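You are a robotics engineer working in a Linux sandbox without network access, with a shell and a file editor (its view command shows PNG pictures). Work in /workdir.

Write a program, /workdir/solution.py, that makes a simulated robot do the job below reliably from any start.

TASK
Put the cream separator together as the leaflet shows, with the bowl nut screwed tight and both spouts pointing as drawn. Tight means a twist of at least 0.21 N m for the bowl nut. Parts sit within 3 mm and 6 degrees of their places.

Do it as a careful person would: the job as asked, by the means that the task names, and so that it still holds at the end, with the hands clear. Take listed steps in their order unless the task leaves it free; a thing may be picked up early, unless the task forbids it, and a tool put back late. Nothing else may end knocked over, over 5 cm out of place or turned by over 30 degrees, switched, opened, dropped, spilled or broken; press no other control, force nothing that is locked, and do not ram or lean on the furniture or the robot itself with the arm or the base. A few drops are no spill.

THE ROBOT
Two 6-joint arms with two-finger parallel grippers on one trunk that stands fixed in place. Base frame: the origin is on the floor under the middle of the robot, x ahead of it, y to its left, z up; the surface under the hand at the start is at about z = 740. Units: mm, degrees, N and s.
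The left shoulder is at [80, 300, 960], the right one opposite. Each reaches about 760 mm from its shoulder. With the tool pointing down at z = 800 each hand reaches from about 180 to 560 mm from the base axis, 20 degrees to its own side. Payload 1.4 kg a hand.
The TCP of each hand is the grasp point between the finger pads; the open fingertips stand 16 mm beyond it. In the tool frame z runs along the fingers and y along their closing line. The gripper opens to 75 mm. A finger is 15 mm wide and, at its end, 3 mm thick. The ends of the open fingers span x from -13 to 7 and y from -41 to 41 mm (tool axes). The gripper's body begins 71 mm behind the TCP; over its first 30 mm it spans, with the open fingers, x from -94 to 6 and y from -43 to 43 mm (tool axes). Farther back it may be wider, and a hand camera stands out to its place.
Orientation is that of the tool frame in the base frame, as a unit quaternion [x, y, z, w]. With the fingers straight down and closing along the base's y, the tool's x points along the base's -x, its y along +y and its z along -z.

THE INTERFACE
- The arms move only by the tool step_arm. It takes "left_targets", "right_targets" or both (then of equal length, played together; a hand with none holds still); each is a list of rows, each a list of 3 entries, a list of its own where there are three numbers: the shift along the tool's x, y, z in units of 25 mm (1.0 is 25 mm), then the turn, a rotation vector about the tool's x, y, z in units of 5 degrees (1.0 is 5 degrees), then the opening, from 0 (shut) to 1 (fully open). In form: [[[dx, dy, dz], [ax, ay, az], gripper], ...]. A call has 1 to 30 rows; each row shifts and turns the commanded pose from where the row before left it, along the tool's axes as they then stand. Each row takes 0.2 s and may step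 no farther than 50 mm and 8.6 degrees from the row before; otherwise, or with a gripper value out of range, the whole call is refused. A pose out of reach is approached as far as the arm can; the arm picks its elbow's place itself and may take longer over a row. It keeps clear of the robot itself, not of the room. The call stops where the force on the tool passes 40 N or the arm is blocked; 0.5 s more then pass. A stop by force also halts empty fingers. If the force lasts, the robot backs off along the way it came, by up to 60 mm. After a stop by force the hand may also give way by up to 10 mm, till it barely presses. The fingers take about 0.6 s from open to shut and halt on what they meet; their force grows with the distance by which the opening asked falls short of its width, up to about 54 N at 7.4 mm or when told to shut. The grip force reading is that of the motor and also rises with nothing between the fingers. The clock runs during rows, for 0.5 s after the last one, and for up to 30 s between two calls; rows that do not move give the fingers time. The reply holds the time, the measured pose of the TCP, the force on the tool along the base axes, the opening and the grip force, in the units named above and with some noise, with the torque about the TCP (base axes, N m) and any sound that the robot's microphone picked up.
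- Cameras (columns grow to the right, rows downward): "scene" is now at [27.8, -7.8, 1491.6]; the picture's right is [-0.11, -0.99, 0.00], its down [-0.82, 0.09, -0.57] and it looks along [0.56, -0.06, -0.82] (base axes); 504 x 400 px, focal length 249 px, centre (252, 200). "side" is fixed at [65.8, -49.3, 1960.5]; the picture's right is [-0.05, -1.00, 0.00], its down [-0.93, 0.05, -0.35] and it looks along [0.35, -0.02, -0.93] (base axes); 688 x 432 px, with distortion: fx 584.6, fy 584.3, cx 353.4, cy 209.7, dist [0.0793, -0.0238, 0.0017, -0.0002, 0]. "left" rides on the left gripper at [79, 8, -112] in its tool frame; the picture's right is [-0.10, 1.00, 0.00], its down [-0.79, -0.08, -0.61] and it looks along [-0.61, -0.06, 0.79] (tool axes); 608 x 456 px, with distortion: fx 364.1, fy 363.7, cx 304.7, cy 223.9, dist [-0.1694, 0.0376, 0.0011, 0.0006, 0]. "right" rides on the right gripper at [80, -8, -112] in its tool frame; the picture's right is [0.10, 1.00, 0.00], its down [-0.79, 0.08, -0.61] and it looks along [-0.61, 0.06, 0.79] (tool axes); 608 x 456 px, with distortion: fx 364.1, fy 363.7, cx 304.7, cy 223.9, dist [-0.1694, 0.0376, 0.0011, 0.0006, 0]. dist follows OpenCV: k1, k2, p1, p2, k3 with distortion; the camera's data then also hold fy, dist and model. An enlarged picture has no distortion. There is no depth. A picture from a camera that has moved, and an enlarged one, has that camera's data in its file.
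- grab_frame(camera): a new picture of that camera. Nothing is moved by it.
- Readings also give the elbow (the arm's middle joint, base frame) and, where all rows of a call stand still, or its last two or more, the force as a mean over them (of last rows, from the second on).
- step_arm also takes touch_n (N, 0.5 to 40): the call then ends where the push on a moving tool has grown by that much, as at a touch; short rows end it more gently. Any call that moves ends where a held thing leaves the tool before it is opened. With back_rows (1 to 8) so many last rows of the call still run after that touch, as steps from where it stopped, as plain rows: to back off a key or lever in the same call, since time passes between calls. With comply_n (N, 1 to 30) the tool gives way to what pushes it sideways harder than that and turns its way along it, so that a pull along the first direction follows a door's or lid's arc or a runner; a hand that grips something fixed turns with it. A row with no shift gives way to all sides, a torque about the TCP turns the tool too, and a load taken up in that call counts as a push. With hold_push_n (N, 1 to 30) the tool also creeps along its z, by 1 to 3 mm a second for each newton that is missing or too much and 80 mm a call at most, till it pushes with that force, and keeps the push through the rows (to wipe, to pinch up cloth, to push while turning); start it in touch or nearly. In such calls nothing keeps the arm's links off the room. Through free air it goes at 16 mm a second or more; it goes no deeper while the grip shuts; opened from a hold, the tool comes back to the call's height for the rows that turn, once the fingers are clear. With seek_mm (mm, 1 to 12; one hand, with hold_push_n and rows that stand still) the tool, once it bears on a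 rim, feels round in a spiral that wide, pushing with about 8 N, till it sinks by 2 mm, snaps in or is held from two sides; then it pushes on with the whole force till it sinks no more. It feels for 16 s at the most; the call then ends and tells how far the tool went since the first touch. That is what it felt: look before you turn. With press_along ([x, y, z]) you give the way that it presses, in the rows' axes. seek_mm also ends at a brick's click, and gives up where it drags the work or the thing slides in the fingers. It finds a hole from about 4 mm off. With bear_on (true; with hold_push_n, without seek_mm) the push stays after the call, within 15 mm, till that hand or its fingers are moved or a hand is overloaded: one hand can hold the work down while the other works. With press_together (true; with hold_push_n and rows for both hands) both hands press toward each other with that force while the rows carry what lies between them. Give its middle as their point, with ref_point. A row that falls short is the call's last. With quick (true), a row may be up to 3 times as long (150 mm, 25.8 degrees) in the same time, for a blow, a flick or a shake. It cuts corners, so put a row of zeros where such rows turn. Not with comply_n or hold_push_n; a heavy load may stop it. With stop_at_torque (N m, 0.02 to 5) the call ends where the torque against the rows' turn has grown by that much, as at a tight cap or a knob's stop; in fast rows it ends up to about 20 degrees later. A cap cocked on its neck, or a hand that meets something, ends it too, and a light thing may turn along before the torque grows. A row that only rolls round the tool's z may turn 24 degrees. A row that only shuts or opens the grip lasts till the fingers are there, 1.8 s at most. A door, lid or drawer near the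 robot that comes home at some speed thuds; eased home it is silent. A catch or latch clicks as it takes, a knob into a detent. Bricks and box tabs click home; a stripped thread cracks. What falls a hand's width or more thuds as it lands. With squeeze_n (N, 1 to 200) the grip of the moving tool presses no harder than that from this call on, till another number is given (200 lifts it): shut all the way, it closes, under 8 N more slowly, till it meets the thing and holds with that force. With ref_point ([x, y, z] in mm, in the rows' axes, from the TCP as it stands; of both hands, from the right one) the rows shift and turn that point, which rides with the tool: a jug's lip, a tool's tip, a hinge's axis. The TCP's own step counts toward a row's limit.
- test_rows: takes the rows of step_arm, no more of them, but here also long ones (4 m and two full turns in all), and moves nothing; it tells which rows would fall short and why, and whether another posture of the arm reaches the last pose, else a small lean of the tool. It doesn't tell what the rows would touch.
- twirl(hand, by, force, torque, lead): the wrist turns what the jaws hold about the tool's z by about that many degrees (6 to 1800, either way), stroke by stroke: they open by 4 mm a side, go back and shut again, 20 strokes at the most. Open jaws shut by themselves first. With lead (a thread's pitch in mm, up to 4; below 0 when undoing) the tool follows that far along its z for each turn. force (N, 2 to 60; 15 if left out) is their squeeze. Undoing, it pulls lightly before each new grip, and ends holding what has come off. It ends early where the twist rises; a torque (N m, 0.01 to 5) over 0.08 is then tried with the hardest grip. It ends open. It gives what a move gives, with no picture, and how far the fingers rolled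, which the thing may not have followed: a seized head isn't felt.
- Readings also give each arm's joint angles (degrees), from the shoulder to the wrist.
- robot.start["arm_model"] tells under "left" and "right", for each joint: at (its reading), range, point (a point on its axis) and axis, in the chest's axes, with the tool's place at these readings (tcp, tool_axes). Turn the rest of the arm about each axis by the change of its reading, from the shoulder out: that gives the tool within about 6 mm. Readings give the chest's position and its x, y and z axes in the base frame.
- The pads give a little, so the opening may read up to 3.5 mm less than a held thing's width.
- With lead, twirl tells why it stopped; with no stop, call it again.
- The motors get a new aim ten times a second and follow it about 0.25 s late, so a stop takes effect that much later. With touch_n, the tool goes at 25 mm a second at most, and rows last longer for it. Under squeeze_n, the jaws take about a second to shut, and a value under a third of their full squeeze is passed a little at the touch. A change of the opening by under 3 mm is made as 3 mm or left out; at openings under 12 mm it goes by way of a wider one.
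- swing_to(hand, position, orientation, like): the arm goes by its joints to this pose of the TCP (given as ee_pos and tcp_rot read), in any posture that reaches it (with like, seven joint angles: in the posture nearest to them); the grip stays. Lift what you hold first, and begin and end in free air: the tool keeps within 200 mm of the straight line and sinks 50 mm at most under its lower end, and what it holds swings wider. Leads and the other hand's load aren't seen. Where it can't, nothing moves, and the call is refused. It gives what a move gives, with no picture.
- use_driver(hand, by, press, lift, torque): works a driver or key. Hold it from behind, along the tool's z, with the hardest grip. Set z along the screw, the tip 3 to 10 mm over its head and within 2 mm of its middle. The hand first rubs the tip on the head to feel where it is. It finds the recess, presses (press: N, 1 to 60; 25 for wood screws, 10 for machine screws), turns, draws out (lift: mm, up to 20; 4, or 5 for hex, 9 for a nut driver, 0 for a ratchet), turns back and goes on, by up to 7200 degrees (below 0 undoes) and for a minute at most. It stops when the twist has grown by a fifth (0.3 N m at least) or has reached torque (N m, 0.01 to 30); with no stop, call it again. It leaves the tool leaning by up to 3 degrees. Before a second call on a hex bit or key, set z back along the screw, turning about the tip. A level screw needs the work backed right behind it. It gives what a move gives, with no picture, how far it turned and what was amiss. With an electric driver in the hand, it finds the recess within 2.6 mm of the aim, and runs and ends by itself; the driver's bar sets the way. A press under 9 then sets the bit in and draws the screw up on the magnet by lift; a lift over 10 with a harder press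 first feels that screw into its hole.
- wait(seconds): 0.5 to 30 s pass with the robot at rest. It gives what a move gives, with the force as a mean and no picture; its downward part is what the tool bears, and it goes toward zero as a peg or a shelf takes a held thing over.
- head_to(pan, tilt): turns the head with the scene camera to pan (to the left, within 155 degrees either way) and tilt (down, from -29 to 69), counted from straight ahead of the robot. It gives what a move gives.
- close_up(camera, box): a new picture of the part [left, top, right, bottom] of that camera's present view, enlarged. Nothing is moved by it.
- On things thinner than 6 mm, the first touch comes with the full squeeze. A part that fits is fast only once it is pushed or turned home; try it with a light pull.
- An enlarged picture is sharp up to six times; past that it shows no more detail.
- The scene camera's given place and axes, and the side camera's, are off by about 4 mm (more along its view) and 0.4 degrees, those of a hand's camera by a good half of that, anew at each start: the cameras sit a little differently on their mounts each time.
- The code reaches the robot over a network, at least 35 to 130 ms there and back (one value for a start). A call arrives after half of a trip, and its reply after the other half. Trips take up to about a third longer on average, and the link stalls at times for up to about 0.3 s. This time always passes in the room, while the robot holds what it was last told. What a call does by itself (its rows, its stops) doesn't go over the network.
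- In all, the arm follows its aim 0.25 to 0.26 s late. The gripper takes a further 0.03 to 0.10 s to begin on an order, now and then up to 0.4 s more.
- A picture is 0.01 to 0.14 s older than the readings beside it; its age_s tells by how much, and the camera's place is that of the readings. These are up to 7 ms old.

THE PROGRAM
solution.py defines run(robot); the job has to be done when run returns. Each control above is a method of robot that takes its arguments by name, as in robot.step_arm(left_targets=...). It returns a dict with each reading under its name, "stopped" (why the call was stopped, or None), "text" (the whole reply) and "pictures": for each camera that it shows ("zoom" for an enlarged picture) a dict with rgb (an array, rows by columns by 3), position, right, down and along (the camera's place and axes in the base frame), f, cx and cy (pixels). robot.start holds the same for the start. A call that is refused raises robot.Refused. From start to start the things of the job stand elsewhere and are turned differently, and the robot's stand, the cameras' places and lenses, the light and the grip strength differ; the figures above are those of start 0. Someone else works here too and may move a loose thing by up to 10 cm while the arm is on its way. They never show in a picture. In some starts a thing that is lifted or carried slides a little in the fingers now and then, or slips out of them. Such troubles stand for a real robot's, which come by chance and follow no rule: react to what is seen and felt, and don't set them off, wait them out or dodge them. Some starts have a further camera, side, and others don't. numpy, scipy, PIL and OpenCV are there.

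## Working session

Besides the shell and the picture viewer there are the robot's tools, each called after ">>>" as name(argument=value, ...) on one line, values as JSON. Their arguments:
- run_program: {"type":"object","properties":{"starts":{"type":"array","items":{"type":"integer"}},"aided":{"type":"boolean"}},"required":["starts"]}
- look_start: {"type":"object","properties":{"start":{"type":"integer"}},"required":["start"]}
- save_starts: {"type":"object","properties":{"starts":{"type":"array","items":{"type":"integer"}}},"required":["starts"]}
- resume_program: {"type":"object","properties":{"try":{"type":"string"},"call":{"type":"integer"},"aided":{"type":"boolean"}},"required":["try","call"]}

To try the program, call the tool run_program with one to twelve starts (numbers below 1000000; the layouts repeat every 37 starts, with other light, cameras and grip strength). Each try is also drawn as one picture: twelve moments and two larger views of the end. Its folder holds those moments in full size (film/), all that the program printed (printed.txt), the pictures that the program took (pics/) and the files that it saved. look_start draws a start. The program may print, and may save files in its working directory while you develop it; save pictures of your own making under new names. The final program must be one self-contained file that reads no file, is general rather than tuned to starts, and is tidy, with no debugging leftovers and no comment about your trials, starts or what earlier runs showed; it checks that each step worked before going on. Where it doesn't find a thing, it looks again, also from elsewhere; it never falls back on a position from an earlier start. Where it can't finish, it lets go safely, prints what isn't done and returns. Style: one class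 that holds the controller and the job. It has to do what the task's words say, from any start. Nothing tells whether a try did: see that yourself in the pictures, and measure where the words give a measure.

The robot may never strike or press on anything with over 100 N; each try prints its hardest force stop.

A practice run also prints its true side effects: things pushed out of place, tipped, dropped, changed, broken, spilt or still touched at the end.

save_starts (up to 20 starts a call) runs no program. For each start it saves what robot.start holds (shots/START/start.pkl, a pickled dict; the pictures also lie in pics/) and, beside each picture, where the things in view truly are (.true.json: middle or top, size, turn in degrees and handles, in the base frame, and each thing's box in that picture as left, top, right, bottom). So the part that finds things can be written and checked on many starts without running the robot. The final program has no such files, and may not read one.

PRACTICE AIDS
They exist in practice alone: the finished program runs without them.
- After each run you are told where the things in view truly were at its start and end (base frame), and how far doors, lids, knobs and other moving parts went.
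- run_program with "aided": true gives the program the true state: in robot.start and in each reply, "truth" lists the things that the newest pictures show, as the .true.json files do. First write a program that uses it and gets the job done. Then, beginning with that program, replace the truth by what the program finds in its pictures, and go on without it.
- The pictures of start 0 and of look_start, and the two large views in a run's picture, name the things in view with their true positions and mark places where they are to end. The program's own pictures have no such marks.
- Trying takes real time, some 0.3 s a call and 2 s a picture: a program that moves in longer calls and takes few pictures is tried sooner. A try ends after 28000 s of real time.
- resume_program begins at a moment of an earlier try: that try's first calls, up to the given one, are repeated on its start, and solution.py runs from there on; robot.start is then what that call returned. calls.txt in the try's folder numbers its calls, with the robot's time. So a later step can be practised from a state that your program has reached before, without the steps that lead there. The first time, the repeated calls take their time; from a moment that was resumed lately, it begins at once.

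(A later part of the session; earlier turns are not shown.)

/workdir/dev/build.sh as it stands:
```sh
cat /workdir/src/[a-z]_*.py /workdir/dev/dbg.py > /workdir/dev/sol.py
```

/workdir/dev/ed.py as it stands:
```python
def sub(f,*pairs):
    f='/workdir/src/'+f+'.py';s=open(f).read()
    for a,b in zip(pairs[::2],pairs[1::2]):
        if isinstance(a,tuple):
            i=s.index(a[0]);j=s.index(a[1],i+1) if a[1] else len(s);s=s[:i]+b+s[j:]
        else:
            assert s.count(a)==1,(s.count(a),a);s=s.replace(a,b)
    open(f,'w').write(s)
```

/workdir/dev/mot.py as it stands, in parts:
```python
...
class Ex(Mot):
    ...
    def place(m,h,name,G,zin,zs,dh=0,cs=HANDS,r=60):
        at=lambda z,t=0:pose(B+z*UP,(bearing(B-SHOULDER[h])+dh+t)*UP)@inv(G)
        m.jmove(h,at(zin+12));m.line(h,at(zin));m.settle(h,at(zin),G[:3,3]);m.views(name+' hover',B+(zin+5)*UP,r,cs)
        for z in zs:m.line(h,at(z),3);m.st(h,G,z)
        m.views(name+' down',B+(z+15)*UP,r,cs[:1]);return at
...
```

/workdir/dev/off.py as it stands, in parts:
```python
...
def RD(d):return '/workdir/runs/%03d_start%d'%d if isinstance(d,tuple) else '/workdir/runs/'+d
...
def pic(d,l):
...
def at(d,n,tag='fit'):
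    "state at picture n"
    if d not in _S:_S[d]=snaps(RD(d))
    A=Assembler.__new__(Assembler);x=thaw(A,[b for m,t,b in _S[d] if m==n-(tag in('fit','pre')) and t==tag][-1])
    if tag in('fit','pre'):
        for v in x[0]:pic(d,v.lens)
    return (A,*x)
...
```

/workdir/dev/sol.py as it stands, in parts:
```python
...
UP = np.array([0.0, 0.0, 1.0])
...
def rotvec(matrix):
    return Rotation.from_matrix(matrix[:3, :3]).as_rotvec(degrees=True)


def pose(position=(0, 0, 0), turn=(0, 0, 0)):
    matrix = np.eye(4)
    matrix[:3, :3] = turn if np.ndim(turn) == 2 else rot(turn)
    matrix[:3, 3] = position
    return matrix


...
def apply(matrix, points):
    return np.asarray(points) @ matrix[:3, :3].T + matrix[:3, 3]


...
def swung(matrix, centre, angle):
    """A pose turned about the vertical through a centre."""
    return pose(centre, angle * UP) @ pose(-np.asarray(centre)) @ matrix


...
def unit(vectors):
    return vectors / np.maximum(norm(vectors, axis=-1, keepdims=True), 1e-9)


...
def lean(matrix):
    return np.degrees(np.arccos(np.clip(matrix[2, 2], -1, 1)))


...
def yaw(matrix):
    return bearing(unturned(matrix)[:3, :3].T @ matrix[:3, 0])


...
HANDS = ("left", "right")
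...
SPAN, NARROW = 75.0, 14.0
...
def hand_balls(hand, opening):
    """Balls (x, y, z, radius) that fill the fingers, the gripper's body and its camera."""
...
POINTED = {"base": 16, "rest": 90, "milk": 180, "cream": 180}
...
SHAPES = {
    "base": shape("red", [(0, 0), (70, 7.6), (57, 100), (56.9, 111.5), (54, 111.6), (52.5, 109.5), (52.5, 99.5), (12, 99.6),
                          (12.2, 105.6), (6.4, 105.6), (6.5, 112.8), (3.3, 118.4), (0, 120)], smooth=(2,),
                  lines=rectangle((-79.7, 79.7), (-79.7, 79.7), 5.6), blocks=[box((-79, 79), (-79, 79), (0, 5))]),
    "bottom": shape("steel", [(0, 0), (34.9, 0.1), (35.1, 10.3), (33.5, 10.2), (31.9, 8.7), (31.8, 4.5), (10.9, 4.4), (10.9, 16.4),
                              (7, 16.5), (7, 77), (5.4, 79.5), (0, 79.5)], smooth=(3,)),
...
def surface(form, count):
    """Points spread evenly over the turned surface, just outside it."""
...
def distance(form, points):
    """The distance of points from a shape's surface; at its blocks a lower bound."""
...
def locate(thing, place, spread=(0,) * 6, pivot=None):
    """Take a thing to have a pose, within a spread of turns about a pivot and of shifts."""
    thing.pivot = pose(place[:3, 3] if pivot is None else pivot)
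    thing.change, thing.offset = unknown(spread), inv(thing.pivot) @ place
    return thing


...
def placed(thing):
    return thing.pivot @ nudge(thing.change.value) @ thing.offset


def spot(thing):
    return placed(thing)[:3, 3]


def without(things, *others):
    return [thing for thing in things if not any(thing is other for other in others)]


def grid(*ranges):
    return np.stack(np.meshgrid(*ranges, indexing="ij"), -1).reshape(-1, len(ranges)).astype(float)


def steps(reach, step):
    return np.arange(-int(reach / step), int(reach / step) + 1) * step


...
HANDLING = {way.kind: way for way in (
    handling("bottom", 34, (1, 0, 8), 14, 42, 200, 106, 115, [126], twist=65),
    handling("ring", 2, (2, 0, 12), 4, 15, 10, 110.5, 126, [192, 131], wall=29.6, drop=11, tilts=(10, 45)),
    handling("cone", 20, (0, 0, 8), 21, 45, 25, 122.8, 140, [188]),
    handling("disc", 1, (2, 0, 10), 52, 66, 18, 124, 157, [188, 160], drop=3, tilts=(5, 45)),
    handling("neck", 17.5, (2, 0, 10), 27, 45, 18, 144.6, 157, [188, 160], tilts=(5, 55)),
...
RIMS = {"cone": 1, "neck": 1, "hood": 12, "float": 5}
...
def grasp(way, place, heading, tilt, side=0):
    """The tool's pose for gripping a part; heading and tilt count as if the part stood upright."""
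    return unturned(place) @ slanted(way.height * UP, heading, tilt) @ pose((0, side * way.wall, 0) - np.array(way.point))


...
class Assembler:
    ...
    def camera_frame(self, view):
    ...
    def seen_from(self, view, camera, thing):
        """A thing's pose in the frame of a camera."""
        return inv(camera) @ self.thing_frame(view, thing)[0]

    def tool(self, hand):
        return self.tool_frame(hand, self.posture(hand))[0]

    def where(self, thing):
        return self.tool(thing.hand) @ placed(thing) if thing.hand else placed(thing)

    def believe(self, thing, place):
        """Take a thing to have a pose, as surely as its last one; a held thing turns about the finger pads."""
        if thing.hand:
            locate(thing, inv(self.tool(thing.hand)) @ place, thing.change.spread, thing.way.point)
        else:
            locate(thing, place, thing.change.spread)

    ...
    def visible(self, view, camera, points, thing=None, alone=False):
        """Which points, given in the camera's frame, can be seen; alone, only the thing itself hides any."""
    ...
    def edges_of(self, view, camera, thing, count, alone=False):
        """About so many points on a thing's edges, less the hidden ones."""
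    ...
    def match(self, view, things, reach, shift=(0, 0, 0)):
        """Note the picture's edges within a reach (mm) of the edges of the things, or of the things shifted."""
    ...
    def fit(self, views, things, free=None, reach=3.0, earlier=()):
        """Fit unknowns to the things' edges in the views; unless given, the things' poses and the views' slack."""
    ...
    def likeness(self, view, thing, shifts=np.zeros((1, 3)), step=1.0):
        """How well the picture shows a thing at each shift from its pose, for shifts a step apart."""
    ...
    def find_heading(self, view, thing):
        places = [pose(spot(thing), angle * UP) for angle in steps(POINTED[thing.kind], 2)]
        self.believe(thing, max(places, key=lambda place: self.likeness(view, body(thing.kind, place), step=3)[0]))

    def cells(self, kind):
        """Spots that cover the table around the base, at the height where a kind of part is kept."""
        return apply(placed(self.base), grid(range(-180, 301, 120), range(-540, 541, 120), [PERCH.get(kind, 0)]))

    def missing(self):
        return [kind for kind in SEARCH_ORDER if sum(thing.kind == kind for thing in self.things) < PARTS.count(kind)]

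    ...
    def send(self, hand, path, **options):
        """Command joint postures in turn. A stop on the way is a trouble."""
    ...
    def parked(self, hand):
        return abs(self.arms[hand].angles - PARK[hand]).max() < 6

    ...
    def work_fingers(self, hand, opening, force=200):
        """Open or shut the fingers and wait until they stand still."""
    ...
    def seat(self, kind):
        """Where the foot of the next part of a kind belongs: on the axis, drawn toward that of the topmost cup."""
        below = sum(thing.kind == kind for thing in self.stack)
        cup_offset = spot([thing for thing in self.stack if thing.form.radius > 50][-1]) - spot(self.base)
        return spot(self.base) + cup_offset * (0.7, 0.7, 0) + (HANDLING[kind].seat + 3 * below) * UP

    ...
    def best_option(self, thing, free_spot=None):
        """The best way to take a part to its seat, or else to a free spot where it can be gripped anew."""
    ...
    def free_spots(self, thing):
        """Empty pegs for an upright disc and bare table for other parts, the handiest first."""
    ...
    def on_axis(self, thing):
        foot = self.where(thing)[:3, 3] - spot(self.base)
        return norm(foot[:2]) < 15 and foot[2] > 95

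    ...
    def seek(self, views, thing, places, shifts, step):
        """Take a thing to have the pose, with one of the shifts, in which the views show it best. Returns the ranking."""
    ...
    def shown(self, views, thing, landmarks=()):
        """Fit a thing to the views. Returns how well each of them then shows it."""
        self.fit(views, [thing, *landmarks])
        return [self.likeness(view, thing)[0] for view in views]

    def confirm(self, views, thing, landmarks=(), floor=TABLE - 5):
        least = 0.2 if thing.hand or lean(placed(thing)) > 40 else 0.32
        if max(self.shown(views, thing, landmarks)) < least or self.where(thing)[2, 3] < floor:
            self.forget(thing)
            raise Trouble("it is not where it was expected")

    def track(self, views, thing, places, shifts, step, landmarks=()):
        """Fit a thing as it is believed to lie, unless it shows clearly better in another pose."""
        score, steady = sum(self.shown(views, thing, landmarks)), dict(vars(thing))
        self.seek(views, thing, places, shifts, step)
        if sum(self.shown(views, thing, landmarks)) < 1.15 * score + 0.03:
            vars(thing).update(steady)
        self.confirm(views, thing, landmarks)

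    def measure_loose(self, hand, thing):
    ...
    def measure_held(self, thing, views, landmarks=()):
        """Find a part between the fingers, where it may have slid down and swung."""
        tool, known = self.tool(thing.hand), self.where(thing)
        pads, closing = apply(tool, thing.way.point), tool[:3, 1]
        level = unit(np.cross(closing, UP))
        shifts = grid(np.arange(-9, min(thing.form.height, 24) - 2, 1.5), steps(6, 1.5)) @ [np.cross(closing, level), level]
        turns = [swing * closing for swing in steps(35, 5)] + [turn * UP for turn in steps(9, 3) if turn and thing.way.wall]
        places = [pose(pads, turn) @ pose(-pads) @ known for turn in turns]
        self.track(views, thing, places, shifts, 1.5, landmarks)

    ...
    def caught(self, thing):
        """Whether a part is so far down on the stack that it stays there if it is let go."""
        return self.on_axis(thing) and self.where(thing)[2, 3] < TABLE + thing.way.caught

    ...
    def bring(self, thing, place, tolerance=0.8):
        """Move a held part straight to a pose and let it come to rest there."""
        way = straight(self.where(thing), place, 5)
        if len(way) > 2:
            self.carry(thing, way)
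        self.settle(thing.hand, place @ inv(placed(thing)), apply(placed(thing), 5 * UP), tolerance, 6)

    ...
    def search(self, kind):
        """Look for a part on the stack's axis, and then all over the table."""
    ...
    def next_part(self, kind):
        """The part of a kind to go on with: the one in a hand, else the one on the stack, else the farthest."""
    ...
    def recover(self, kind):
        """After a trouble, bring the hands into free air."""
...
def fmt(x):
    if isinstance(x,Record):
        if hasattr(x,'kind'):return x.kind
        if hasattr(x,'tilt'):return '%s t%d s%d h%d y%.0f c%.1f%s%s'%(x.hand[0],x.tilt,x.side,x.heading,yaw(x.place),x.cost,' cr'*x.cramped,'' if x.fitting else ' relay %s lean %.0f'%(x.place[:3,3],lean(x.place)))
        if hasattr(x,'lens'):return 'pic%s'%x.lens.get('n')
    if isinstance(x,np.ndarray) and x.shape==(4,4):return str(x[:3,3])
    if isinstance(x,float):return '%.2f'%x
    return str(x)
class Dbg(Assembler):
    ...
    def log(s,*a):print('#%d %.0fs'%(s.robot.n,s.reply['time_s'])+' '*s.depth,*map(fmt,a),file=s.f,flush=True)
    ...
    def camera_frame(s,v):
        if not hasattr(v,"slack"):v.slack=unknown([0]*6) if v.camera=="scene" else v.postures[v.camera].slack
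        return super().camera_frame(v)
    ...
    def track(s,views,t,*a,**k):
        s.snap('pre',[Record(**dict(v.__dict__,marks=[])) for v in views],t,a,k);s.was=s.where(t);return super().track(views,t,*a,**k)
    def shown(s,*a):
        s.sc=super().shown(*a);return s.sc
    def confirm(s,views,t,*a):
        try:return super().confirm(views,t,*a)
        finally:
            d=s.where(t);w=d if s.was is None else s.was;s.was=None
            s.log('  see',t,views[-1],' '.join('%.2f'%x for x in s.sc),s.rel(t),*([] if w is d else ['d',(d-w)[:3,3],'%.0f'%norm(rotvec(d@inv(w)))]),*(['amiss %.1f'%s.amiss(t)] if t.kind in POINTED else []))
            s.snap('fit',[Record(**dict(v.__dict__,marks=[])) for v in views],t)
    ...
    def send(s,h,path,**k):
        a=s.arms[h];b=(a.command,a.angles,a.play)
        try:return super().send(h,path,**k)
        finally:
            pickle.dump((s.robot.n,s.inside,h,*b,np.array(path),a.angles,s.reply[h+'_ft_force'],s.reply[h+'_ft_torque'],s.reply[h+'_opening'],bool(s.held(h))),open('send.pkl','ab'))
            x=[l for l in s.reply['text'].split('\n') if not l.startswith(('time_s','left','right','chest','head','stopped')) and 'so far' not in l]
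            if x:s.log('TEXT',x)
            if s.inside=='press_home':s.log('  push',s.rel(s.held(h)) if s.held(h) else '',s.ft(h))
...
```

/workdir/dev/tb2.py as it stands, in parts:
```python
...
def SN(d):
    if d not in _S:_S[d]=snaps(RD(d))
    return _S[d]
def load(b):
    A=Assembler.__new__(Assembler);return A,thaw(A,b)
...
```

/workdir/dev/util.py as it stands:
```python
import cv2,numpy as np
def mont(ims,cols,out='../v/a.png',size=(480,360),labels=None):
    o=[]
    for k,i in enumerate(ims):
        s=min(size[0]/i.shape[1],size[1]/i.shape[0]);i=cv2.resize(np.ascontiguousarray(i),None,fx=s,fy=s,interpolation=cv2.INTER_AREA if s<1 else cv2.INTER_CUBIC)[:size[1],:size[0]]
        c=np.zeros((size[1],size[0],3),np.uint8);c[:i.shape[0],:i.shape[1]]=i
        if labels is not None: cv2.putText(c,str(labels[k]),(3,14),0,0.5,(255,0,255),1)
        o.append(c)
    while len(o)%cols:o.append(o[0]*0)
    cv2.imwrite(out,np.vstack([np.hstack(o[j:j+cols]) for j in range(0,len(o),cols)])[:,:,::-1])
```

View /workdir/v/a.png

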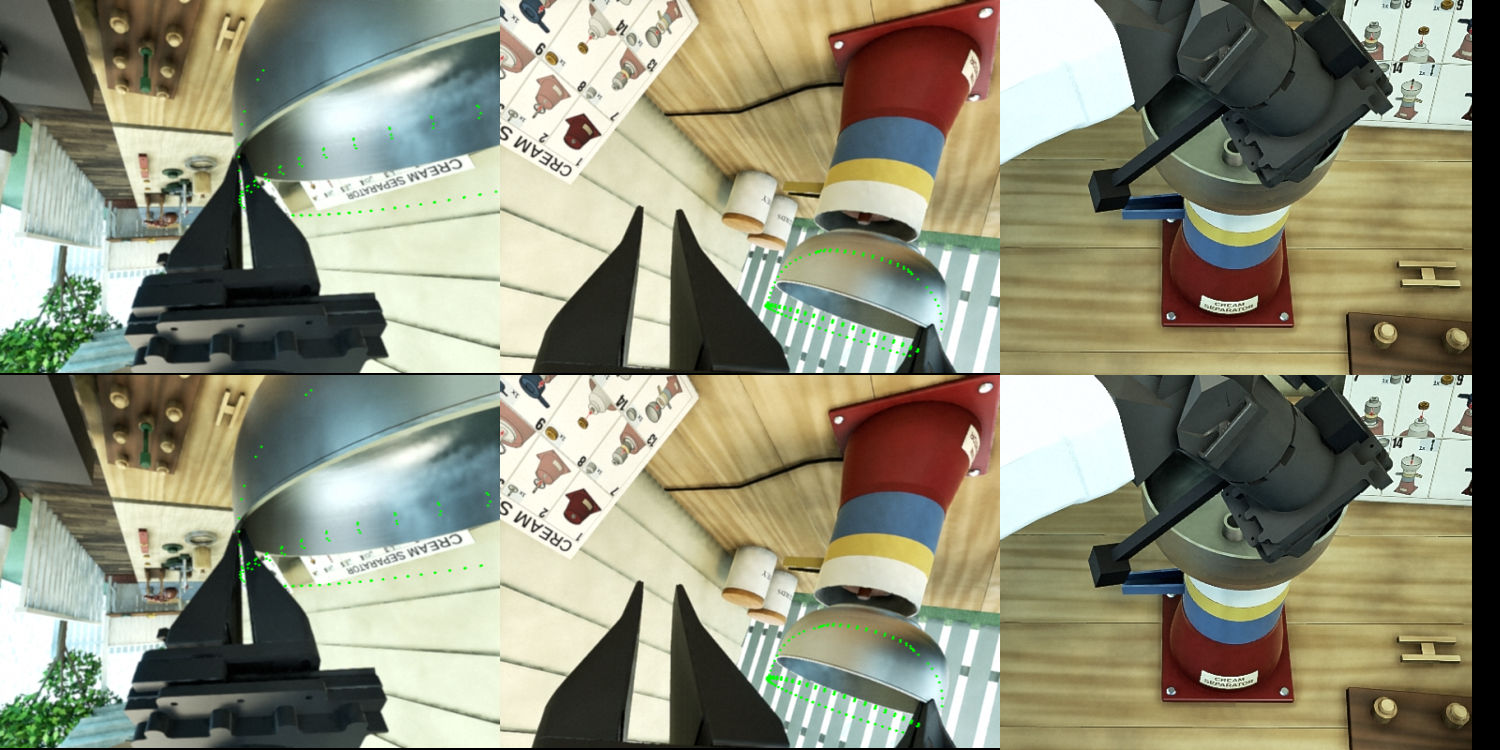

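```bash
cd /workdir/dev; cat > t.py <<'E'
from tb2 import *
import sys
g=lambda v:','.join('%.1f'%x for x in v)
for s in eval(sys.argv[1]):
    d=(38,s);L=[l.split() for l in open(RD(d)+'/log.txt') if l[0]=='#']
    C=[int(l[0][1:]) for l in L if l[2]=='centre'];print(s)
    for c,e in zip(C,C[1:]+[1e9]):
        R=[]
        for n,tg,b in SN(d):
            if tg=='fit' and c<=n<e:
                A,(V,t)=load(b)
                if not t.hand and len(R) and R[-1][0]=='|':break
                V=[v for v in V if v.camera=='scene' or A.parked(v.camera)]
                for v in V:pic(d,v.lens)
                w=A.where(t);h=t.hand;t.hand=None;locate(t,w,(4,4,0,2,2,3));A.seek(V,t,[w],grid(steps(4,1),steps(4,1),steps(5,1)),1);A.fit(V,[t],[t.change],2);p=placed(t)
                R.append(('' if h else '|')+'%.1f/%.1f'%(w[2,3]-969.6,p[2,3]-969.6)+(' F%.0f'%A.reply[h+'_ft_force'][2] if h else ''))
        F=[l for l in L if l[2]=='push' and c-8<int(l[0][1:])<=c]
        print(' ',c,'maxF',max(float(' '.join(l).split('F[')[1].split(']')[0].split()[2]) for l in F),' '.join(R))
E
python t.py "(79,80,84,86,89,88)"
```

```text
79
  1119 maxF 21.3 -0.6/1.0 F0 0.2/1.5 F2 1.2/2.0 F0 1.0/4.4 F-3 1.1/1.6 F-3 3.0/4.6 F-4 3.2/4.7 F-2 3.2/5.3 F-1 |1.1/1.6
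  1230 maxF 25.0 0.5/1.5 F-1 0.6/1.5 F-1 0.8/1.1 F0 |0.3/1.2
  1289 maxF 20.8 1.6/2.4 F0 0.7/1.3 F-0 0.5/1.5 F-0 0.8/1.6 F0 |0.8/1.5
  1379 maxF 19.8 11.7/10.7 F-1 12.6/9.5 F-2 13.7/8.2 F-3 14.4/9.2 F-1 15.9/9.9 F-1 14.7/11.6 F-1 17.6/13.3 F-3 18.3/13.8 F-3 |14.0/9.8
  1467 maxF 25.4 2.1/5.3 F-2 1.7/3.1 F0 1.8/2.5 F-2 1.4/2.6 F-2 0.5/1.3 F-2 0.3/0.8 F-2 0.5/1.4 F-0 |0.5/1.9
80
  981 maxF 19.8 -2.5/0.9 F-2 -2.7/1.0 F-2 -1.8/2.4 F-1 |0.3/0.2
  1067 maxF 18.9 5.6/6.0 F-4 5.4/9.6 F-4 4.8/9.7 F-3 5.3/9.7 F-2 5.6/9.3 F-2 6.4/9.8 F-1 6.3/9.8 F-1 7.1/11.2 F-1 6.7/11.6 F-3 |2.4/5.1
  1163 maxF 19.9 3.9/4.5 F-1 4.1/4.3 F-0 4.5/5.0 F-0 4.1/4.0 F0 4.7/4.1 F-0 5.8/5.5 F-2 6.1/6.1 F-1 |6.1/3.4
  1271 maxF 20.2 1.5/4.1 F-2 1.6/3.2 F-2 1.7/3.4 F-3 1.8/3.0 F-3 1.7/2.8 F-2 |-1.3/0.5
  1339 maxF 22.1 -0.2/1.1 F-0 -0.4/1.4 F-1 -0.0/0.4 F-1 0.1/1.8 F0 0.4/-1.4 F-3 1.2/3.0 F-2 2.4/3.6 F-2 1.4/3.4 F-5 |1.4/0.7
84
  1058 maxF 22.1 0.5/0.8 F-2 -0.1/0.5 F-1 0.2/0.7 F-2 0.5/1.8 F-3 |-0.4/-0.0
  1159 maxF 19.8 3.4/6.0 F-3 4.4/7.0 F-4 |1.9/0.3
  1209 maxF 20.4 -0.6/1.0 F1 -0.4/1.0 F-1 -0.1/0.9 F-1 0.4/1.8 F0 |0.4/0.1
  1290 maxF 18.8 5.4/9.5 F-2 5.1/9.3 F-3 7.0/11.1 F-2 8.2/11.4 F-3 6.9/11.3 F-3 |2.9/4.1
  1383 maxF 19.1 4.2/7.0 F-1 5.4/8.0 F-1 5.7/9.2 F-4 6.0/8.9 F-4 6.2/8.9 F-2 6.8/9.7 F-3 |6.8/3.9
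86
  998 maxF 21.5 0.0/1.0 F-3 0.5/0.8 F-1 |0.8/0.7
  1058 maxF 19.9 1.7/1.1 F-4 1.9/0.6 F-2 2.0/1.5 F-0 2.7/2.8 F-1 2.5/2.3 F-0 |0.4/0.7
  1143 maxF 20.8 9.4/7.8 F-2 7.7/7.7 F-3 8.6/9.8 F-2 9.7/9.7 F-3 9.3/10.1 F-3 10.1/10.6 F-3 11.4/11.2 F-3 11.1/11.7 F-1 12.5/12.5 F-2 |12.5/17.5
  1271 maxF 20.6 6.0/5.1 F-2 5.9/6.5 F-2 6.0/5.4 F-2 6.4/7.2 F-2 6.9/7.3 F-1 8.1/8.8 F-2 8.3/9.1 F-4 8.7/10.0 F-2 |5.4/5.7
  1389 maxF 21.6 1.8/3.2 F-3 |1.8/0.6
89
  1086 maxF 19.5 0.6/0.5 F-3 |0.4/0.3
  1145 maxF 18.9 3.6/5.3 F-3 4.5/5.1 F-4 4.3/5.7 F-3 4.8/3.2 F-1 5.6/7.5 F-1 6.7/5.9 F-1 7.2/9.3 F-1 8.8/8.4 F-1 |6.0/4.1
  1262 maxF 19.9 6.3/7.8 F-2 6.3/9.0 F-2 6.5/8.7 F-2 6.7/9.7 F-1 6.7/9.0 F-1 6.7/9.4 F-3 |6.7/3.7
  1332 maxF 21.8 1.8/3.8 F-2 3.3/5.7 F0 2.9/4.9 F0 3.2/5.5 F0 3.8/5.7 F0 5.5/1.8 F-0 6.1/5.0 F-2 |4.2/4.2
  1416 maxF 20.1 2.2/4.5 F-3 1.7/0.2 F-2 3.2/5.3 F0 3.2/2.3 F-0 3.4/2.4 F-2 3.2/3.1 F-2 3.3/3.2 F-2 |3.3/4.2
88
  1108 maxF 21.9 0.6/1.1 F-3 0.7/0.6 F-2 0.3/0.8 F-1 |0.7/0.8
  1183 maxF 23.2 0.3/0.8 F-4 0.7/0.5 F-2 0.3/0.6 F-2 |-0.4/0.2
  1241 maxF 22.0 0.2/0.7 F1 0.3/0.7 F1 0.9/0.8 F-1 0.7/0.7 F0 0.9/0.8 F0 0.5/0.7 F-1 |0.5/0.3
  1323 maxF 21.2 0.5/0.9 F-2 0.5/1.0 F0 0.9/0.9 F0 0.6/0.7 F-1 0.5/0.9 F0 |-0.2/0.2
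  1395 maxF 20.5 0.1/0.6 F0 0.3/0.7 F1 0.3/0.7 F1 |0.3/-0.0
```

```bash
cd /workdir; grep -n "def hand_balls" -B3 -A22 src/*.py | cut -d- -f3- | cut -c1-170; grep -n "^def distance" -A16 src/b_shapes.py | cut -d- -f2-; grep -n "^def surface" -B1 -A14 src/b_shapes.py | cut -d- -f2-;  grep -n "^def slanted" -A8 src/a_geo.py| cut -d- -f2-; sed -n 1,38p src/b_shapes.py
```

```text
    return np.array([np.interp(way / way[-1] * time[-1], time, joint) for joint in dense.T]).T


src/a_geo.py:228:def hand_balls(hand, opening):
    """Balls (x, y, z, radius) that fill the fingers, the gripper's body and its camera."""
    balls = [(81, MOUNT[hand][1, 3], -115, 18), (50, 0, -122, 13), (22, 0, -122, 13), (-44, 0, -125, 45), (-44, 0, -166, 45)]
    balls += product((-76, -44, -12), (-27, 0, 27), [-86], [22])
    for z in (14.5, 11, 7, 2, -4, -11, -19, -28, -39, -52, -64):
        half = np.interp(z, (-53, -13, 15), (12, 3.8, 1.5))
        back = np.interp(z, (-53, -18, 15), (-94, -38, -4.5))
        for x in np.linspace(back + half, 6.5 - half, int((6.5 - back) / (2.2 * half))):
            balls += [(x, side * (opening / 2 + half), z, half) for side in (1, -1)]
    return np.array(balls)


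def slanted(position, heading, tilt):
    """The tool pointing down, with its tip swung out by a tilt toward a heading."""
    return pose(position, rot(heading * UP) @ rot((0, 180 - tilt, 0)))
200:def distance(form, points):
    """The distance of points from a shape's surface; at its blocks a lower bound."""
    gaps = [(points @ hull[:, :3].T + hull[:, 3]).max(1) for hull in form.hulls]
    if len(form.profile):
        (r0, z0), (dr, dz) = form.profile[:-1].T, np.diff(form.profile, axis=0).T
        r, z = np.hypot(points[:, :1], points[:, 1:2]) - r0, points[:, 2:] - z0
        share = np.clip((r * dr + z * dz) / (dr**2 + dz**2), 0, 1)
        inside = (((z >= 0) != (z >= dz)) & ((z * dr - r * dz) * dz > 0)).sum(1) % 2
        gaps.append(np.hypot(r - share * dr, z - share * dz).min(1) * (1 - 2 * inside))
    return np.min(gaps, axis=0)

166:def surface(form, count):
    """Points spread evenly over the turned surface, just outside it."""
    sides = np.diff(form.profile, axis=0)
    area = np.r_[0, np.cumsum(norm(sides, axis=1) * (form.profile[1:, 0] + form.profile[:-1, 0]))]
    along = np.interp((np.arange(count) + 0.5) / count * area[-1], area, np.arange(len(area)))
    index = along.astype(int)
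    r, z = (form.profile[index] + sides[index] * (along % 1)[:, None] + 0.2 * unit(sides[index, ::-1] * (1, -1))).T
    angle = 2.39996 * np.arange(count)
    return np.r_[np.c_[r * np.cos(angle), r * np.sin(angle), z], form.patches]


def hides(form, eye, points):
    """Which points a shape hides from an eye, all in the shape's frame."""
    hidden = np.zeros(len(points), bool)
    rays = unit(eye - points)
240:def slanted(position, heading, tilt):
    """The tool pointing down, with its tip swung out by a tilt toward a heading."""
    return pose(position, rot(heading * UP) @ rot((0, 180 - tilt, 0)))


# ------------------------------------------------------------------ shapes

TABLE = 740.0
PERCH = {"disc": 23, "neck": 23, "ring": 9, "plug": 16}
PEGS = np.array([(x, y, 0) for x in (-41, 41) for y in (123, 41, -41, -123)])
PARTS = ("bottom", "ring", "cone") + ("disc",) * 7 + ("neck", "hood", "nut", "milk", "cream", "chamber", "float", "tank", "plug")
SEARCH_ORDER = ("tank", "milk", "cream", "chamber", "float", "plug", "disc", "neck", "bottom", "hood", "cone", "ring", "nut")
FINGERS = {"finger+": 0.5, "finger-": -0.5}
# The tilt at which a part rests on its side, where that is not a right angle.
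LYING = {"bottom": 113, "cone": 113, "neck": 122}
POINTED = {"base": 16, "rest": 90, "milk": 180, "cream": 180}


def box(x, y, z):
    return np.array(list(product(x, y, z)), float)


def polyline(*points):
    return list(zip(points, points[1:]))


def rectangle(x, y, z):
    return polyline((x[0], y[0], z), (x[1], y[0], z), (x[1], y[1], z), (x[0], y[1], z), (x[0], y[0], z))


def shape(colour, profile=(), smooth=(), lines=(), blocks=(), patches=()):
    """A turned profile (radius, height), with straight edges and convex blocks added.

    The profile runs anticlockwise; its corners listed in smooth show no edge.
    Patches are points on the blocks that show the colour too.
    """
    profile = np.array(profile, float).reshape(-1, 2)
    corners = np.vstack([np.c_[side * profile[:, 0], 0 * profile[:, 0], profile[:, 1]] for side in (1, -1)] + list(blocks))
    middle = (corners.min(0) + corners.max(0)) / 2
    return Record(colour=colour, profile=profile, smooth=smooth, lines=np.array(lines, float).reshape(-1, 2, 3),
                  blocks=blocks, hulls=[np.unique(ConvexHull(block).equations.round(5), axis=0) for block in blocks],
```

```bash
cd /workdir/dev; cat > t.py <<'E'
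from off import *
def gap(way,tilt,side):
    b=hand_balls('left',way.width);T=grasp(way,np.eye(4),180 if side==0 else 90*side*0+0,tilt,side);f=Record(**dict(vars(SHAPES[way.kind]),hulls=[]))
    return (distance(f,apply(T,b[:,:3]))-b[:,3]).min()
print('tilt   ',*['%4d'%t for t in range(-180,180,15)])
W=list(HANDLING.values())+[Record(**dict(vars(HANDLING[k]),height=h,width=2*SHAPES[k].radius)) for k,h in RIMS.items()]
for w in W:print('%-7s'%w.kind,*['%4.0f'%gap(w,t,1 if w.wall else 0) for t in range(-180,180,15)])
E
python t.py
```

```text
tilt    -180 -165 -150 -135 -120 -105  -90  -75  -60  -45  -30  -15    0   15   30   45   60   75   90  105  120  135  150  165
bottom    -5   -7   -9   -7   -5   -8   -3   -3    0    0    0    0    0    0    0    0    0    0    0    0    0   -5   -8   -6
ring      -3   -2   -2   -1   -2   -3   -4   -3   -3   -4   -3   -3   -3   -2   -2   -1   -2   -3   -4   -3   -3   -4   -3   -3
cone      -4   -4   -4   -4   -4   -5   -4   -3   -0   -0   -0   -0   -0   -0   -0   -0   -0   -0   -0   -0   -0   -5   -3   -5
disc       1    0    0    0    0    0    1    1    0    0    0    0    0    0    0    0    0    0    1    1    1    0    0    0
neck      -3   -3   -4   -4   -3   -2   -4   -3   -2   -1   -0   -0    0    0   -0   -0   -0   -0   -0   -0   -0   -4   -2   -4
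hood      -7   -8   -7   -6   -7   -6   -5   -4   -2   -1   -1   -0    0    0   -0   -0   -0   -0    0   -0   -0   -6   -6   -9
nut        0    0    0    0    0    0    0    0    0    0    0    0    0    0    0    0    0    0    0    0    0    0    0    0
milk     -10   -7  -10  -11   -9   -9   -7   -6   -5   -4   -4   -2   -1   -0   -0   -1   -1   -4   -6   -6   -8  -10  -12   -8
cream     -5   -7   -7   -8   -8   -8   -7   -7   -6   -5   -4   -3   -1   -1   -0   -0   -2   -6   -7   -6   -8   -7   -7   -7
chamber   -6   -6   -8   -7   -8   -6   -7   -6   -6   -5   -5   -5   -2   -1   -1   -1   -3   -6   -7   -6   -8   -8   -7   -6
float     -9   -8   -8  -10   -8  -10   -9   -9   -7   -1   -0    0    0    0    0    0    0    0    0   -2   -7   -9   -9   -9
tank      -9   -9   -9  -10  -11  -10   -9  -10   -7   -8   -4   -5   -2   -1   -1   -2   -4  -10   -9  -10  -11  -10   -9   -9
plug      -6   -6    0    0    0    0    0    0    0    0    0    0    0    0    0    0    0    0    0    0    0    0    0    0
cone       0    0    0    0    0    0    0    0    0    0    0    0    1    0    0    0    0    0    0    0    0    0    0    0
neck       1    0    0    0    0    0    1    1    0    0    0    0    0    0    0    0    0    0    1    1    1    0    0    0
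hood       0    0    0    0    0    0    0    0    0    0    0    0    0    0    0    0    0    0    0    0    0    0    0    0
float      0    0    0    0    0    0    0    0    0    0    0    0    0    0    0    0    0    0    0    0    0    0    0    0
```

```bash
cd /workdir/dev; grep -h -A9 " grip .*relay" ../runs/03[0-8]_*/log.txt | grep "grip \|work_fingers [a-z]* 0 " | sed 's/^#[0-9]* [0-9]*s *//; s/relay \[.*\]//; s/work_fingers [a-z]* 0 [0-9]*//' | awk '/^grip/{printf "\n"} {printf "%s ", $0}' | grep -v "^grip \(milk\|cream\|ring\|tank\|chamber\|disc\|nut\)" | awk '{t=substr($4,2)+0; if(t>70||t<-15)print}' | cut -c1-120; cat r4.py sb.py
```

```text
grip hood r t-120 s0 h30 y-70 c46.1  lean 90 !! grip RuntimeError('it is not where it was expected') 
grip hood r t-120 s0 h60 y-79 c46.3  lean 90  -> 62.00 
grip hood r t160 s0 h-30 y-55 c64.2 cr  lean 90 !! grip RuntimeError('it has been moved') 
grip hood r t165 s0 h-15 y-68 c66.6 cr  lean 90 !! grip RuntimeError('it has been moved') 
grip hood r t165 s0 h-10 y-72 c66.4 cr  lean 90 !! grip RuntimeError('the hand is held back') 
grip hood r t165 s0 h-20 y-70 c69.0 cr  lean 90 !! grip RuntimeError('it is not where it was expected') 
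grip plug r t130 s0 h50 y38 c67.7  lean 90  -> 16.60 
grip plug l t-90 s0 h-90 y10 c39.7  lean 90  -> 16.60 
grip hood r t-40 s0 h5 y41 c58.0 cr  lean 90  -> 34.00 
grip plug l t-85 s0 h-130 y-176 c47.4 cr  lean 90  -> 17.10 !! grip RuntimeError('it is not where it was expected') 
grip plug l t-90 s0 h-130 y-169 c48.2 cr  lean 90  -> 16.80 
grip neck r t-145 s0 h60 y-159 c50.9  lean 122  -> 51.10 
grip neck r t105 s0 h70 y-27 c13.3  lean 54  -> 25.90 
grip hood r t-70 s0 h-60 y-46 c15.8  lean 20 !! grip RuntimeError('the hand is held back') 
grip hood r t-70 s0 h-60 y-46 c17.0  lean 20  -> 33.90 
grip plug r t100 s0 h70 y49 c46.1 cr  lean 90  -> 17.30 
grip plug r t-95 s0 h-70 y11 c43.1  lean 90  -> 17.00 
grip plug r t100 s0 h120 y4 c43.7  lean 90  -> 16.70 
grip plug r t-95 s0 h-70 y12 c44.7  lean 90  -> 17.00 
grip plug r t135 s0 h20 y2 c69.4  lean 90  -> 17.10 
grip plug l t105 s0 h20 y75 c42.9  lean 90  -> 17.10 
grip plug l t-90 s0 h-80 y-2 c41.1  lean 90  -> 17.10 
grip hood l t-30 s0 h-60 y-37 c13.9  lean 0  -> 34.50 
grip bottom r t115 s0 h-90 y155 c14.0  lean 51  -> 13.30 
grip plug r t90 s0 h20 y-138 c56.0  lean 90  -> 16.80 
grip cone r t95 s0 h-130 y173 c19.3 cr  lean 43  -> 20.20 
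grip neck r t130 s0 h10 y110 c26.4  lean 54  -> 51.20 
grip plug r t95 s0 h-25 y-90 c52.7 cr  lean 90  -> 16.80 
grip cone r t155 s0 h0 y102 c63.9  lean 113  -> 43.80 !! grip RuntimeError('the fingers missed it') 
grip cone r t155 s0 h0 y103 c65.3  lean 113 !! grip RuntimeError('it is not where it was expected') 
class Done(Exception):pass
NM={'bottom':'bowl bottom','ring':'rubber ring','cone':'distributor cone','disc':'cone disc','neck':'necked disc','hood':'bowl hood','milk':'milk spout','cream':'cream spout','chamber':'float chamber','float':'float','nut':'bowl nut','plug':'tank stopper','tank':'milk tank'}
class Sab(Dbg):
    cut=None
    def rows(s,h,path):
        r=super().rows(h,path)
        if s.cut is not None:
            for x in r[s.cut:]:x[2]=s.wide
        return r
    def truth(s,k):
        T={}
        for b in([60,60,252,330],[252,60,480,200],[252,200,480,330]):
            for t in s.robot.close_up(camera='scene',box=b).get('truth') or []:
                if t['name']==NM[k] and not(k=='disc' and t['centre'][2]==768 and t['tilt']<3):T[str(t['centre'])]=t
        return ' '.join('%s tilt %s'%(np.array(t['centre']).astype(int),t['tilt']) for t in T.values())
    def search(s,k):
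        for h in HANDS:s.park(h)
        s.log('TRUTH',s.truth(k));return super().search(k)
    def put_on(s,t,plan):
        h=t.hand
        if not s.dropped:
            s.dropped=True;path=s.route(h,s.solve(h,s.goal(t,plan,t.way.stops[0]+10)@inv(placed(t))))
            k=min(int(s.rng.integers(3,7)),len(path)-4);s.cut=k;s.wide=min(1,(t.way.opening+6)/75);s.forget(t)
            try:s.follow(h,path[:k+3])
            except Trouble:pass
            s.cut=None;s.log('SABOTAGE',t,k,s.tool(h));s.work_fingers(h,s.wide*75);s.snap('dropped',t.kind);raise Trouble('dropped')
        if FULL:return super().put_on(t,plan)
        s.travel(h,s.solve(h,s.goal(t,plan,t.way.stops[0]+10)@inv(placed(t))));s.align(t,plan,t.way.stops[0]);s.log('RECOVERED',t)
        p=Record(place=pose(s.home[:3,3],yaw(s.where(t))*UP),fitting=False)
        try:s.revise(t,p);s.set_aside(t,p)
        except Trouble:s.forget(t);s.work_fingers(h,70)
        raise Done()
def run(robot):
    A=Sab(robot,RES[1] if RES else 0);kinds=list(KINDS)
    if RES:
        A.__dict__.update(resume(robot,*RES).__dict__)
    else:A.survey();A.rng=np.random.default_rng(int(spot(A.base)[0]*100))
    for i,k in enumerate(kinds):
        A.robot.limit=A.robot.n+(LIM if 'LIM' in globals() else 220)
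        try:
            if not(RES and i==0):
                A.dropped=FULL and k=='disc' and i not in(3,6);A.tried=[];A.home=placed(A.next_part(k))
            A.install(k)
        except Done:pass
        except Exception:
            A.log('FAILED',k,traceback.format_exc()[-600:])
            if FULL:break
            A.robot.limit=1e9
            for h in HANDS:
                if A.held(h):A.forget(A.held(h));A.work_fingers(h,70)
            if k=='disc' and k in A.missing():A.things.append(body('disc',pose((-900,0,0))))
    A.robot.limit=1e9;A.clear_hands();A.snap('end')
import sys,re,glob,collections
R=collections.defaultdict(list)
for d in sorted(glob.glob('/workdir/runs/%s_start*'%sys.argv[1])):
    s=d.split('start')[1];cur=None
    for l in open(d+'/log.txt'):
        m=re.match(r'#(\d+) \d+s +(\S+) ?(.*)',l)
        if not m:continue
        n,w,r=m[1],m[2],re.sub(' +',' ',m[3])
        if w=='install':cur=dict(s=s,n=n,ev=[],res='?');R[r].append(cur)
        elif cur is None:continue
        elif w=='TRUTH':cur['ev'].append('S'+','.join('z%d/%s'%(int(z)-740,t) for z,t in re.findall(r' (-?\d+)\] tilt (\d+)',r)))
        elif w=='SABOTAGE':cur['ev']=cur['ev'][:-1]
        elif w in('RECOVERED','FAILED'):cur['res']=w[0];cur['end']=n;cur=None
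        elif w in('grip','inspect','set_aside'):cur['ev'].append({'grip':'g','inspect':'i','set_aside':'a'}[w])
        elif w=='!!' and 'dropped' not in r:cur['ev'].append('!')
for k,L in R.items():
    print(k,sum(c['res']=='R' for c in L),'/',len(L),' | '.join(('%s:'%c['s'] if c['res']=='R' else '**%s#%s-%s:'%(c['s'],c['n'],c.get('end')))+re.sub(r'(.)\1{3,}',lambda m:m[1]+'*%d'%len(m[0]),''.join(c['ev'])) for c in L))
```

```bash
cd /workdir/dev; cat > t.py <<'E'
from ed import sub
sub('d_parts',
'124, 157, [188, 160], drop=3,','124, 157, [188, 160], drop=4.5,',
'# Where a part that lies upside down is gripped across its whole width.','# The heights at which a toppled part can be gripped across its whole width.',
'def sunk(way, tool):','''def by_rim(way):
    width = 2 * SHAPES[way.kind].radius
    return Record(**dict(vars(way), height=RIMS[way.kind], width=width, opening=min(width + 14, SPAN)))


def sunk(way, tool):''',
'def approach(way, tool, steep=False):','''def closes(way, tilt):
    """Whether the fingers can shut across a part without first meeting a wider piece of it."""
    skin, balls = apply(inv(grasp(way, np.eye(4), 0, tilt)), surface(SHAPES[way.kind], 800)), hand_balls("left", 0)
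    wider = skin[abs(skin[:, 1]) > way.width / 2 + 4]
    return (norm(wider[:, None, ::2] - balls[:, :3:2], axis=2) > balls[:, 3]).all()


def approach(way, tool, steep=False):''')
sub('h_plan',
'''        for hand, tilt, side in product(HANDS, range(first, last + 1, 5), (1, -1) if way.wall else (0,)):''',
'''        tilts = [tilt for tilt in range(first, last + 1, 5) if way.wall or closes(way, tilt)]
        for hand, tilt, side in product(HANDS, tilts, (1, -1) if way.wall else (0,)):''',
('    def plan(self, thing):','            self.believe(thing, pose(foot, yaw(known)'),
'''    def plan(self, thing):
        """A way to a part's seat, or else to a free spot. A toppled part may have to be gripped by its rim."""
        thing.way, known = HANDLING[thing.kind], placed(thing)
        ways = [thing.way, by_rim(thing.way)] if lean(known) > 40 and thing.kind in RIMS else [thing.way]
        plan = self.best_option(thing)
        for way, foot in [] if plan else product(ways, self.free_spots(thing)[:8]):
            thing.way = way
''')
sub('g_move',
'''        """Open or shut the fingers and wait until they stand still."""''','''        """Open or shut the fingers and wait until they stand still. Kept from opening, they give way, lest they grip from within."""''',
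'''                break
        return self.reply[hand + "_opening"]''','''                break
        if self.reply[hand + "_opening"] < opening - 3:
            arm.opening = max(0, self.reply[hand + "_opening"] - 3.5)
            self.send(hand, [arm.command] * 3)
        return self.reply[hand + "_opening"]''')
sub('f_find',
'''            if kind in POINTED:
                self.find_heading(view, thing)
            self.fit([view], [thing], [thing.change], 4)
''','''            if kind in POINTED:
                self.fit([view], [thing], [thing.change], 4)
                self.find_heading([view], thing)
            self.fit([view], [thing], [thing.change], 4)
''',
('    def find_heading(','    def cells('),
'''    def find_heading(self, views, thing):
        """Turn a thing about its axis to where the views show the most of its edges."""
        def evidence(place):
            self.believe(thing, place)
            marks = [self.edges_of(view, self.camera_frame(view)[0], thing, 200) for view in views]
            return sum(len(mark.points) * self.likeness(view, thing, step=3)[0] for view, mark in zip(views, marks) if mark)

        self.believe(thing, max([placed(thing) @ pose(turn=angle * UP) for angle in steps(POINTED[thing.kind], 1.5)], key=evidence))

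''',
'self.find_heading(view, rest)','self.find_heading([view], rest)')
sub('j_job',
'''        turns = [swing * closing for swing in steps(35, 5)] + [turn * UP for turn in steps(9, 3) if turn and thing.way.wall]
''','''        turns = [swing * closing for swing in steps(35, 5)]
        turns += [turn * axis for turn, axis in product(steps(9, 3), (UP, 1.5 * level)) if turn and thing.way.wall]
''',
'''        self.confirm(views, thing, landmarks, seat[2] + lowest''','''        if pointed:
            self.fit(views, [thing])
            self.find_heading(views, thing)
        self.confirm(views, thing, landmarks, seat[2] + lowest''',
'''        places = [pose(seat + height * UP, (yaw(known) + turn) * UP) for height, turn in product(heights, steps(8 * pointed, 4))]
''','''        places = [pose(seat + height * UP, yaw(known) * UP) for height in heights]
''',
'''        self.seek(views, spout, [swung(placed(spout), spot(spout), turn) for turn in steps(30, 1.5)], np.zeros((1, 3)), 2)
''','''        self.find_heading(views, spout)
''',
'''2, 2, loose))
            self.seek(views, cup, [place], grid(steps(5, 1), steps(5, 1), [0]), 1)''','''2, 2, 2 * loose))
            self.seek(views, cup, [place], grid(steps(5, 1), steps(5, 1), range(1 + 6 * loose)), 1)''',
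'''        place = pose(-self.seat(thing.kind)) @ self.where(thing)
        return thing.kind in ("nut", "plug") and self.caught(thing) and lean(place) < 7 and norm(place[:2, 3]) < 3
''','''        place, play = pose(-self.seat(thing.kind)) @ self.where(thing), 3 * thing.way.play
        return thing.kind in ("nut", "plug") and self.caught(thing) and lean(place) < 7 + play and norm(place[:2, 3]) < 3 + play
''',
'''        self.work_fingers(plug.hand, 0)
''','''        self.work_fingers(plug.hand, 0)
        if lean(self.where(plug)) > 1.5:
            self.bring(plug, pose(self.where(plug)[:3, 3], yaw(self.where(plug)) * UP))
''',
('            if lean(placed(thing)) > 135 and kind in RIMS:','            self.things.append(thing)'),'',
('        if kind in self.missing():\n            self.search(kind)','    def recover('),
'''        for _ in range(3):
            if kind in self.missing():
                self.search(kind)
        found = [thing for thing in without(self.things, *self.stack) if thing.kind == kind]
        return max(found, key=lambda thing: (bool(thing.hand), self.on_axis(thing), spot(thing)[0]), default=None)

''',
'''                    self.work_fingers(hand, HANDLING[kind].opening)
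''','''                    self.work_fingers(hand, np.clip(self.reply[hand + "_opening"] + 10 * (not arm.opening), HANDLING[kind].opening, SPAN))
''',
'''                thing = self.next_part(kind)
''','''                thing = self.next_part(kind)
                if thing is None:
                    trouble = "it is not to be found"
                    break
''')
E
python t.py; cat > t.py <<'E'
from tb2 import *
for w in list(HANDLING.values())+[by_rim(HANDLING[k]) for k in RIMS]:
    if not w.wall:T=[t for t in range(-180,180,5) if closes(w,t)];print(w.kind,w.tilts,T[0],T[-1],len(T)-(T[-1]-T[0])//5-1)
d=(38,78)
A,V,t,a,k=at(d,1060,'pre');t0=time.time();A.measure_held(t,V,a[-1]);print([A.likeness(v,t)[0] for v in V],A.where(t)[:3,3]-spot(A.base),np.degrees(A.where(t)[:2,2]),time.time()-t0)
A,V,t=at((38,82),177);A.tried=[];t0=time.time();p=A.plan(t);print(fmt(p),t.way.width,time.time()-t0)
E
python t.py
```

```text
bottom (15, 70) -65 120 0
cone (15, 70) -65 120 0
disc (5, 45) -180 175 0
neck (5, 55) -60 120 0
hood (15, 70) -60 120 0
nut (5, 45) -180 175 0
float (5, 55) -20 95 0
plug (15, 85) -180 175 0
cone (15, 70) -180 175 0
neck (5, 55) -180 175 0
hood (15, 70) -180 175 0
float (5, 55) -180 175 0
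[np.float32(0.2639899), np.float32(0.09662451), np.float64(0.0)] [-20.12  40.15 292.23] [ 11.35 -30.61] 2.38203501701355
r t155 s0 h0 y103 c62.8 relay [441.5  186.45 762.68] lean 113 48.5 9.651789426803589
```

```bash
cd /workdir/dev; cat > t.py <<'E'
from tb2 import *
d=(38,78)
B,_,u=at(d,1080);A,V,t,a,k=at(d,1060,'pre');w=A.where(t);tool=A.tool('left');pads=apply(tool,t.way.point);cl=tool[:3,1];lv=unit(np.cross(cl,UP))
n=tool@placed(u);A.believe(t,n);print(A.shown(V,t,a[-1]));n=A.where(t);D=n@inv(w);F=np.array([cl,lv,UP])
print('turn',F@rotvec(D),'shift',F@(apply(D,pads)-pads),np.cross(cl,lv))
for v in V:
    c=A.camera_frame(v)[0];m=A.edges_of(v,c,t,200);print(v.camera,m and (len(m.points),m.scale),v.wood)
    sk=apply(A.seen_from(v,c,t),surface(t.form,90));print(A.visible(v,c,sk,t).sum(),A.visible(v,c,sk,t,True).sum())
E
python t.py; grep -n '"palm"' -A4 ../src/b_shapes.py
```

```text
[np.float32(0.3173897), np.float32(0.28745678), np.float32(0.31931865)]
turn [ 5.85 -1.59 -6.03] shift [ -1.28 -13.5  -20.13] [ 0.  0. -1.]
left (47, np.float64(2.1575000291175677)) (np.float32(5.1534204), np.float32(0.0626587), np.float32(0.36169535))
14 22
right (86, np.float64(1.014132189489126)) (np.float32(5.035152), np.float32(0.13663596), np.float32(0.45552212))
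22 23
scene (13, np.float64(1.2051202844809334)) (np.float32(5.140003), np.float32(0.026260868), np.float32(0.3353184))
9 36
106:    "palm": shape(None, blocks=[box((-94, 6.5), (-43, 43), (-64, -200))]),
107-}
108-
109-
110-def depth(form, turn, point=(0, 0, 0)):
```

```bash
cd /workdir/dev; cat > t.py <<'E'
from ed import sub
sub('j_job',
('        score, steady = sum(self.shown(','        self.confirm(views, thing, landmarks)\n'),
'''        best, state = 1.15 * sum(self.shown(views, thing, landmarks)) + 0.03, dict(vars(thing))
        for place in self.seek(views, thing, places, shifts, step)[:8]:
            self.believe(thing, place)
            score = sum(self.shown(views, thing, landmarks))
            if score > best:
                best, state = score, dict(vars(thing))
            if best > 0.33 * len(views):
                break
        vars(thing).update(state)
''',
'self.track(views, thing, places, shifts, 1.5, landmarks)','self.track(views, thing, places, shifts, max(1.5, thing.form.radius / 28), landmarks)')
E
python t.py; cat > t.py <<'E'
from tb2 import *
import re
C=[]
for f in sorted(glob.glob('/workdir/runs/03[478]_*/log.txt')):
    for l in open(f):
        m=re.match(r'#(\d+) \d+s +see (\w+) pic(\d+) ([-\d. ]+) \[.* d \[(.*)\] (\d+)',l)
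        if m:
            sc=np.array(m[4].split(),float)
            if norm(np.array(m[5].split(),float))>7 or sc.mean()<0.27:C.append((f.split('/')[3],int(m[3]),m[2],sc))
print(len(C))
for d,n,k,sc in C:
    try:A,V,t,a,_=at(d,n,'pre')
    except Exception as e:print(d,n,e);continue
    if not t.hand:continue
    B,_,u=at(d,n);t0=time.time()
    try:A.measure_held(t,V,a[-1])
    except Trouble:pass
    x,y=A.where(t),B.where(u);s2=np.array([A.likeness(v,t)[0] for v in V])
    if norm((x-y)[:3,3])>1.5:print(d,n,k,sc,s2,(x-y)[:3,3],'%.0f %.0f %.1fs'%(lean(y),lean(x),time.time()-t0))
E
python t.py
```

```text
53
034_start45 1023 tank [0.53] [0.48] [-4.48 -1.38 -0.85] 3 3 0.5s
037_start77 896 tank [0.39] [0.46] [ 5.88  0.99 -0.24] 4 5 0.8s
037_start82 1113 tank [0.52] [0.5] [-1.21 -1.28  0.22] 3 3 0.5s
038_start78 1060 tank [0.26 0.1  0.  ] [0.34 0.35 0.34] [  6.46 -27.08 -45.83] 35 6 5.8s
038_start78 1067 tank [0.18 0.11 0.3 ] [0.15 0.17 0.33] [  4.56 -15.86  -6.43] 9 19 5.7s
038_start88 1035 tank [0.44] [0.33] [ 5.61 -3.75 -6.06] 2 6 0.5s
038_start89 1235 plug [0.18 0.01 0.22] [0.12 0.07 0.38] [-5.66  0.04 -2.27] 6 10 6.2s
038_start89 1242 plug [0.19 0.04 0.22] [0.01 0.13 0.39] [-0.22 -0.44 -4.42] 1 1 6.0s
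038_start89 1249 plug [0.14 0.07 0.31] [0.12 0.07 0.37] [-2.24 -0.14  0.06] 2 4 6.0s
```

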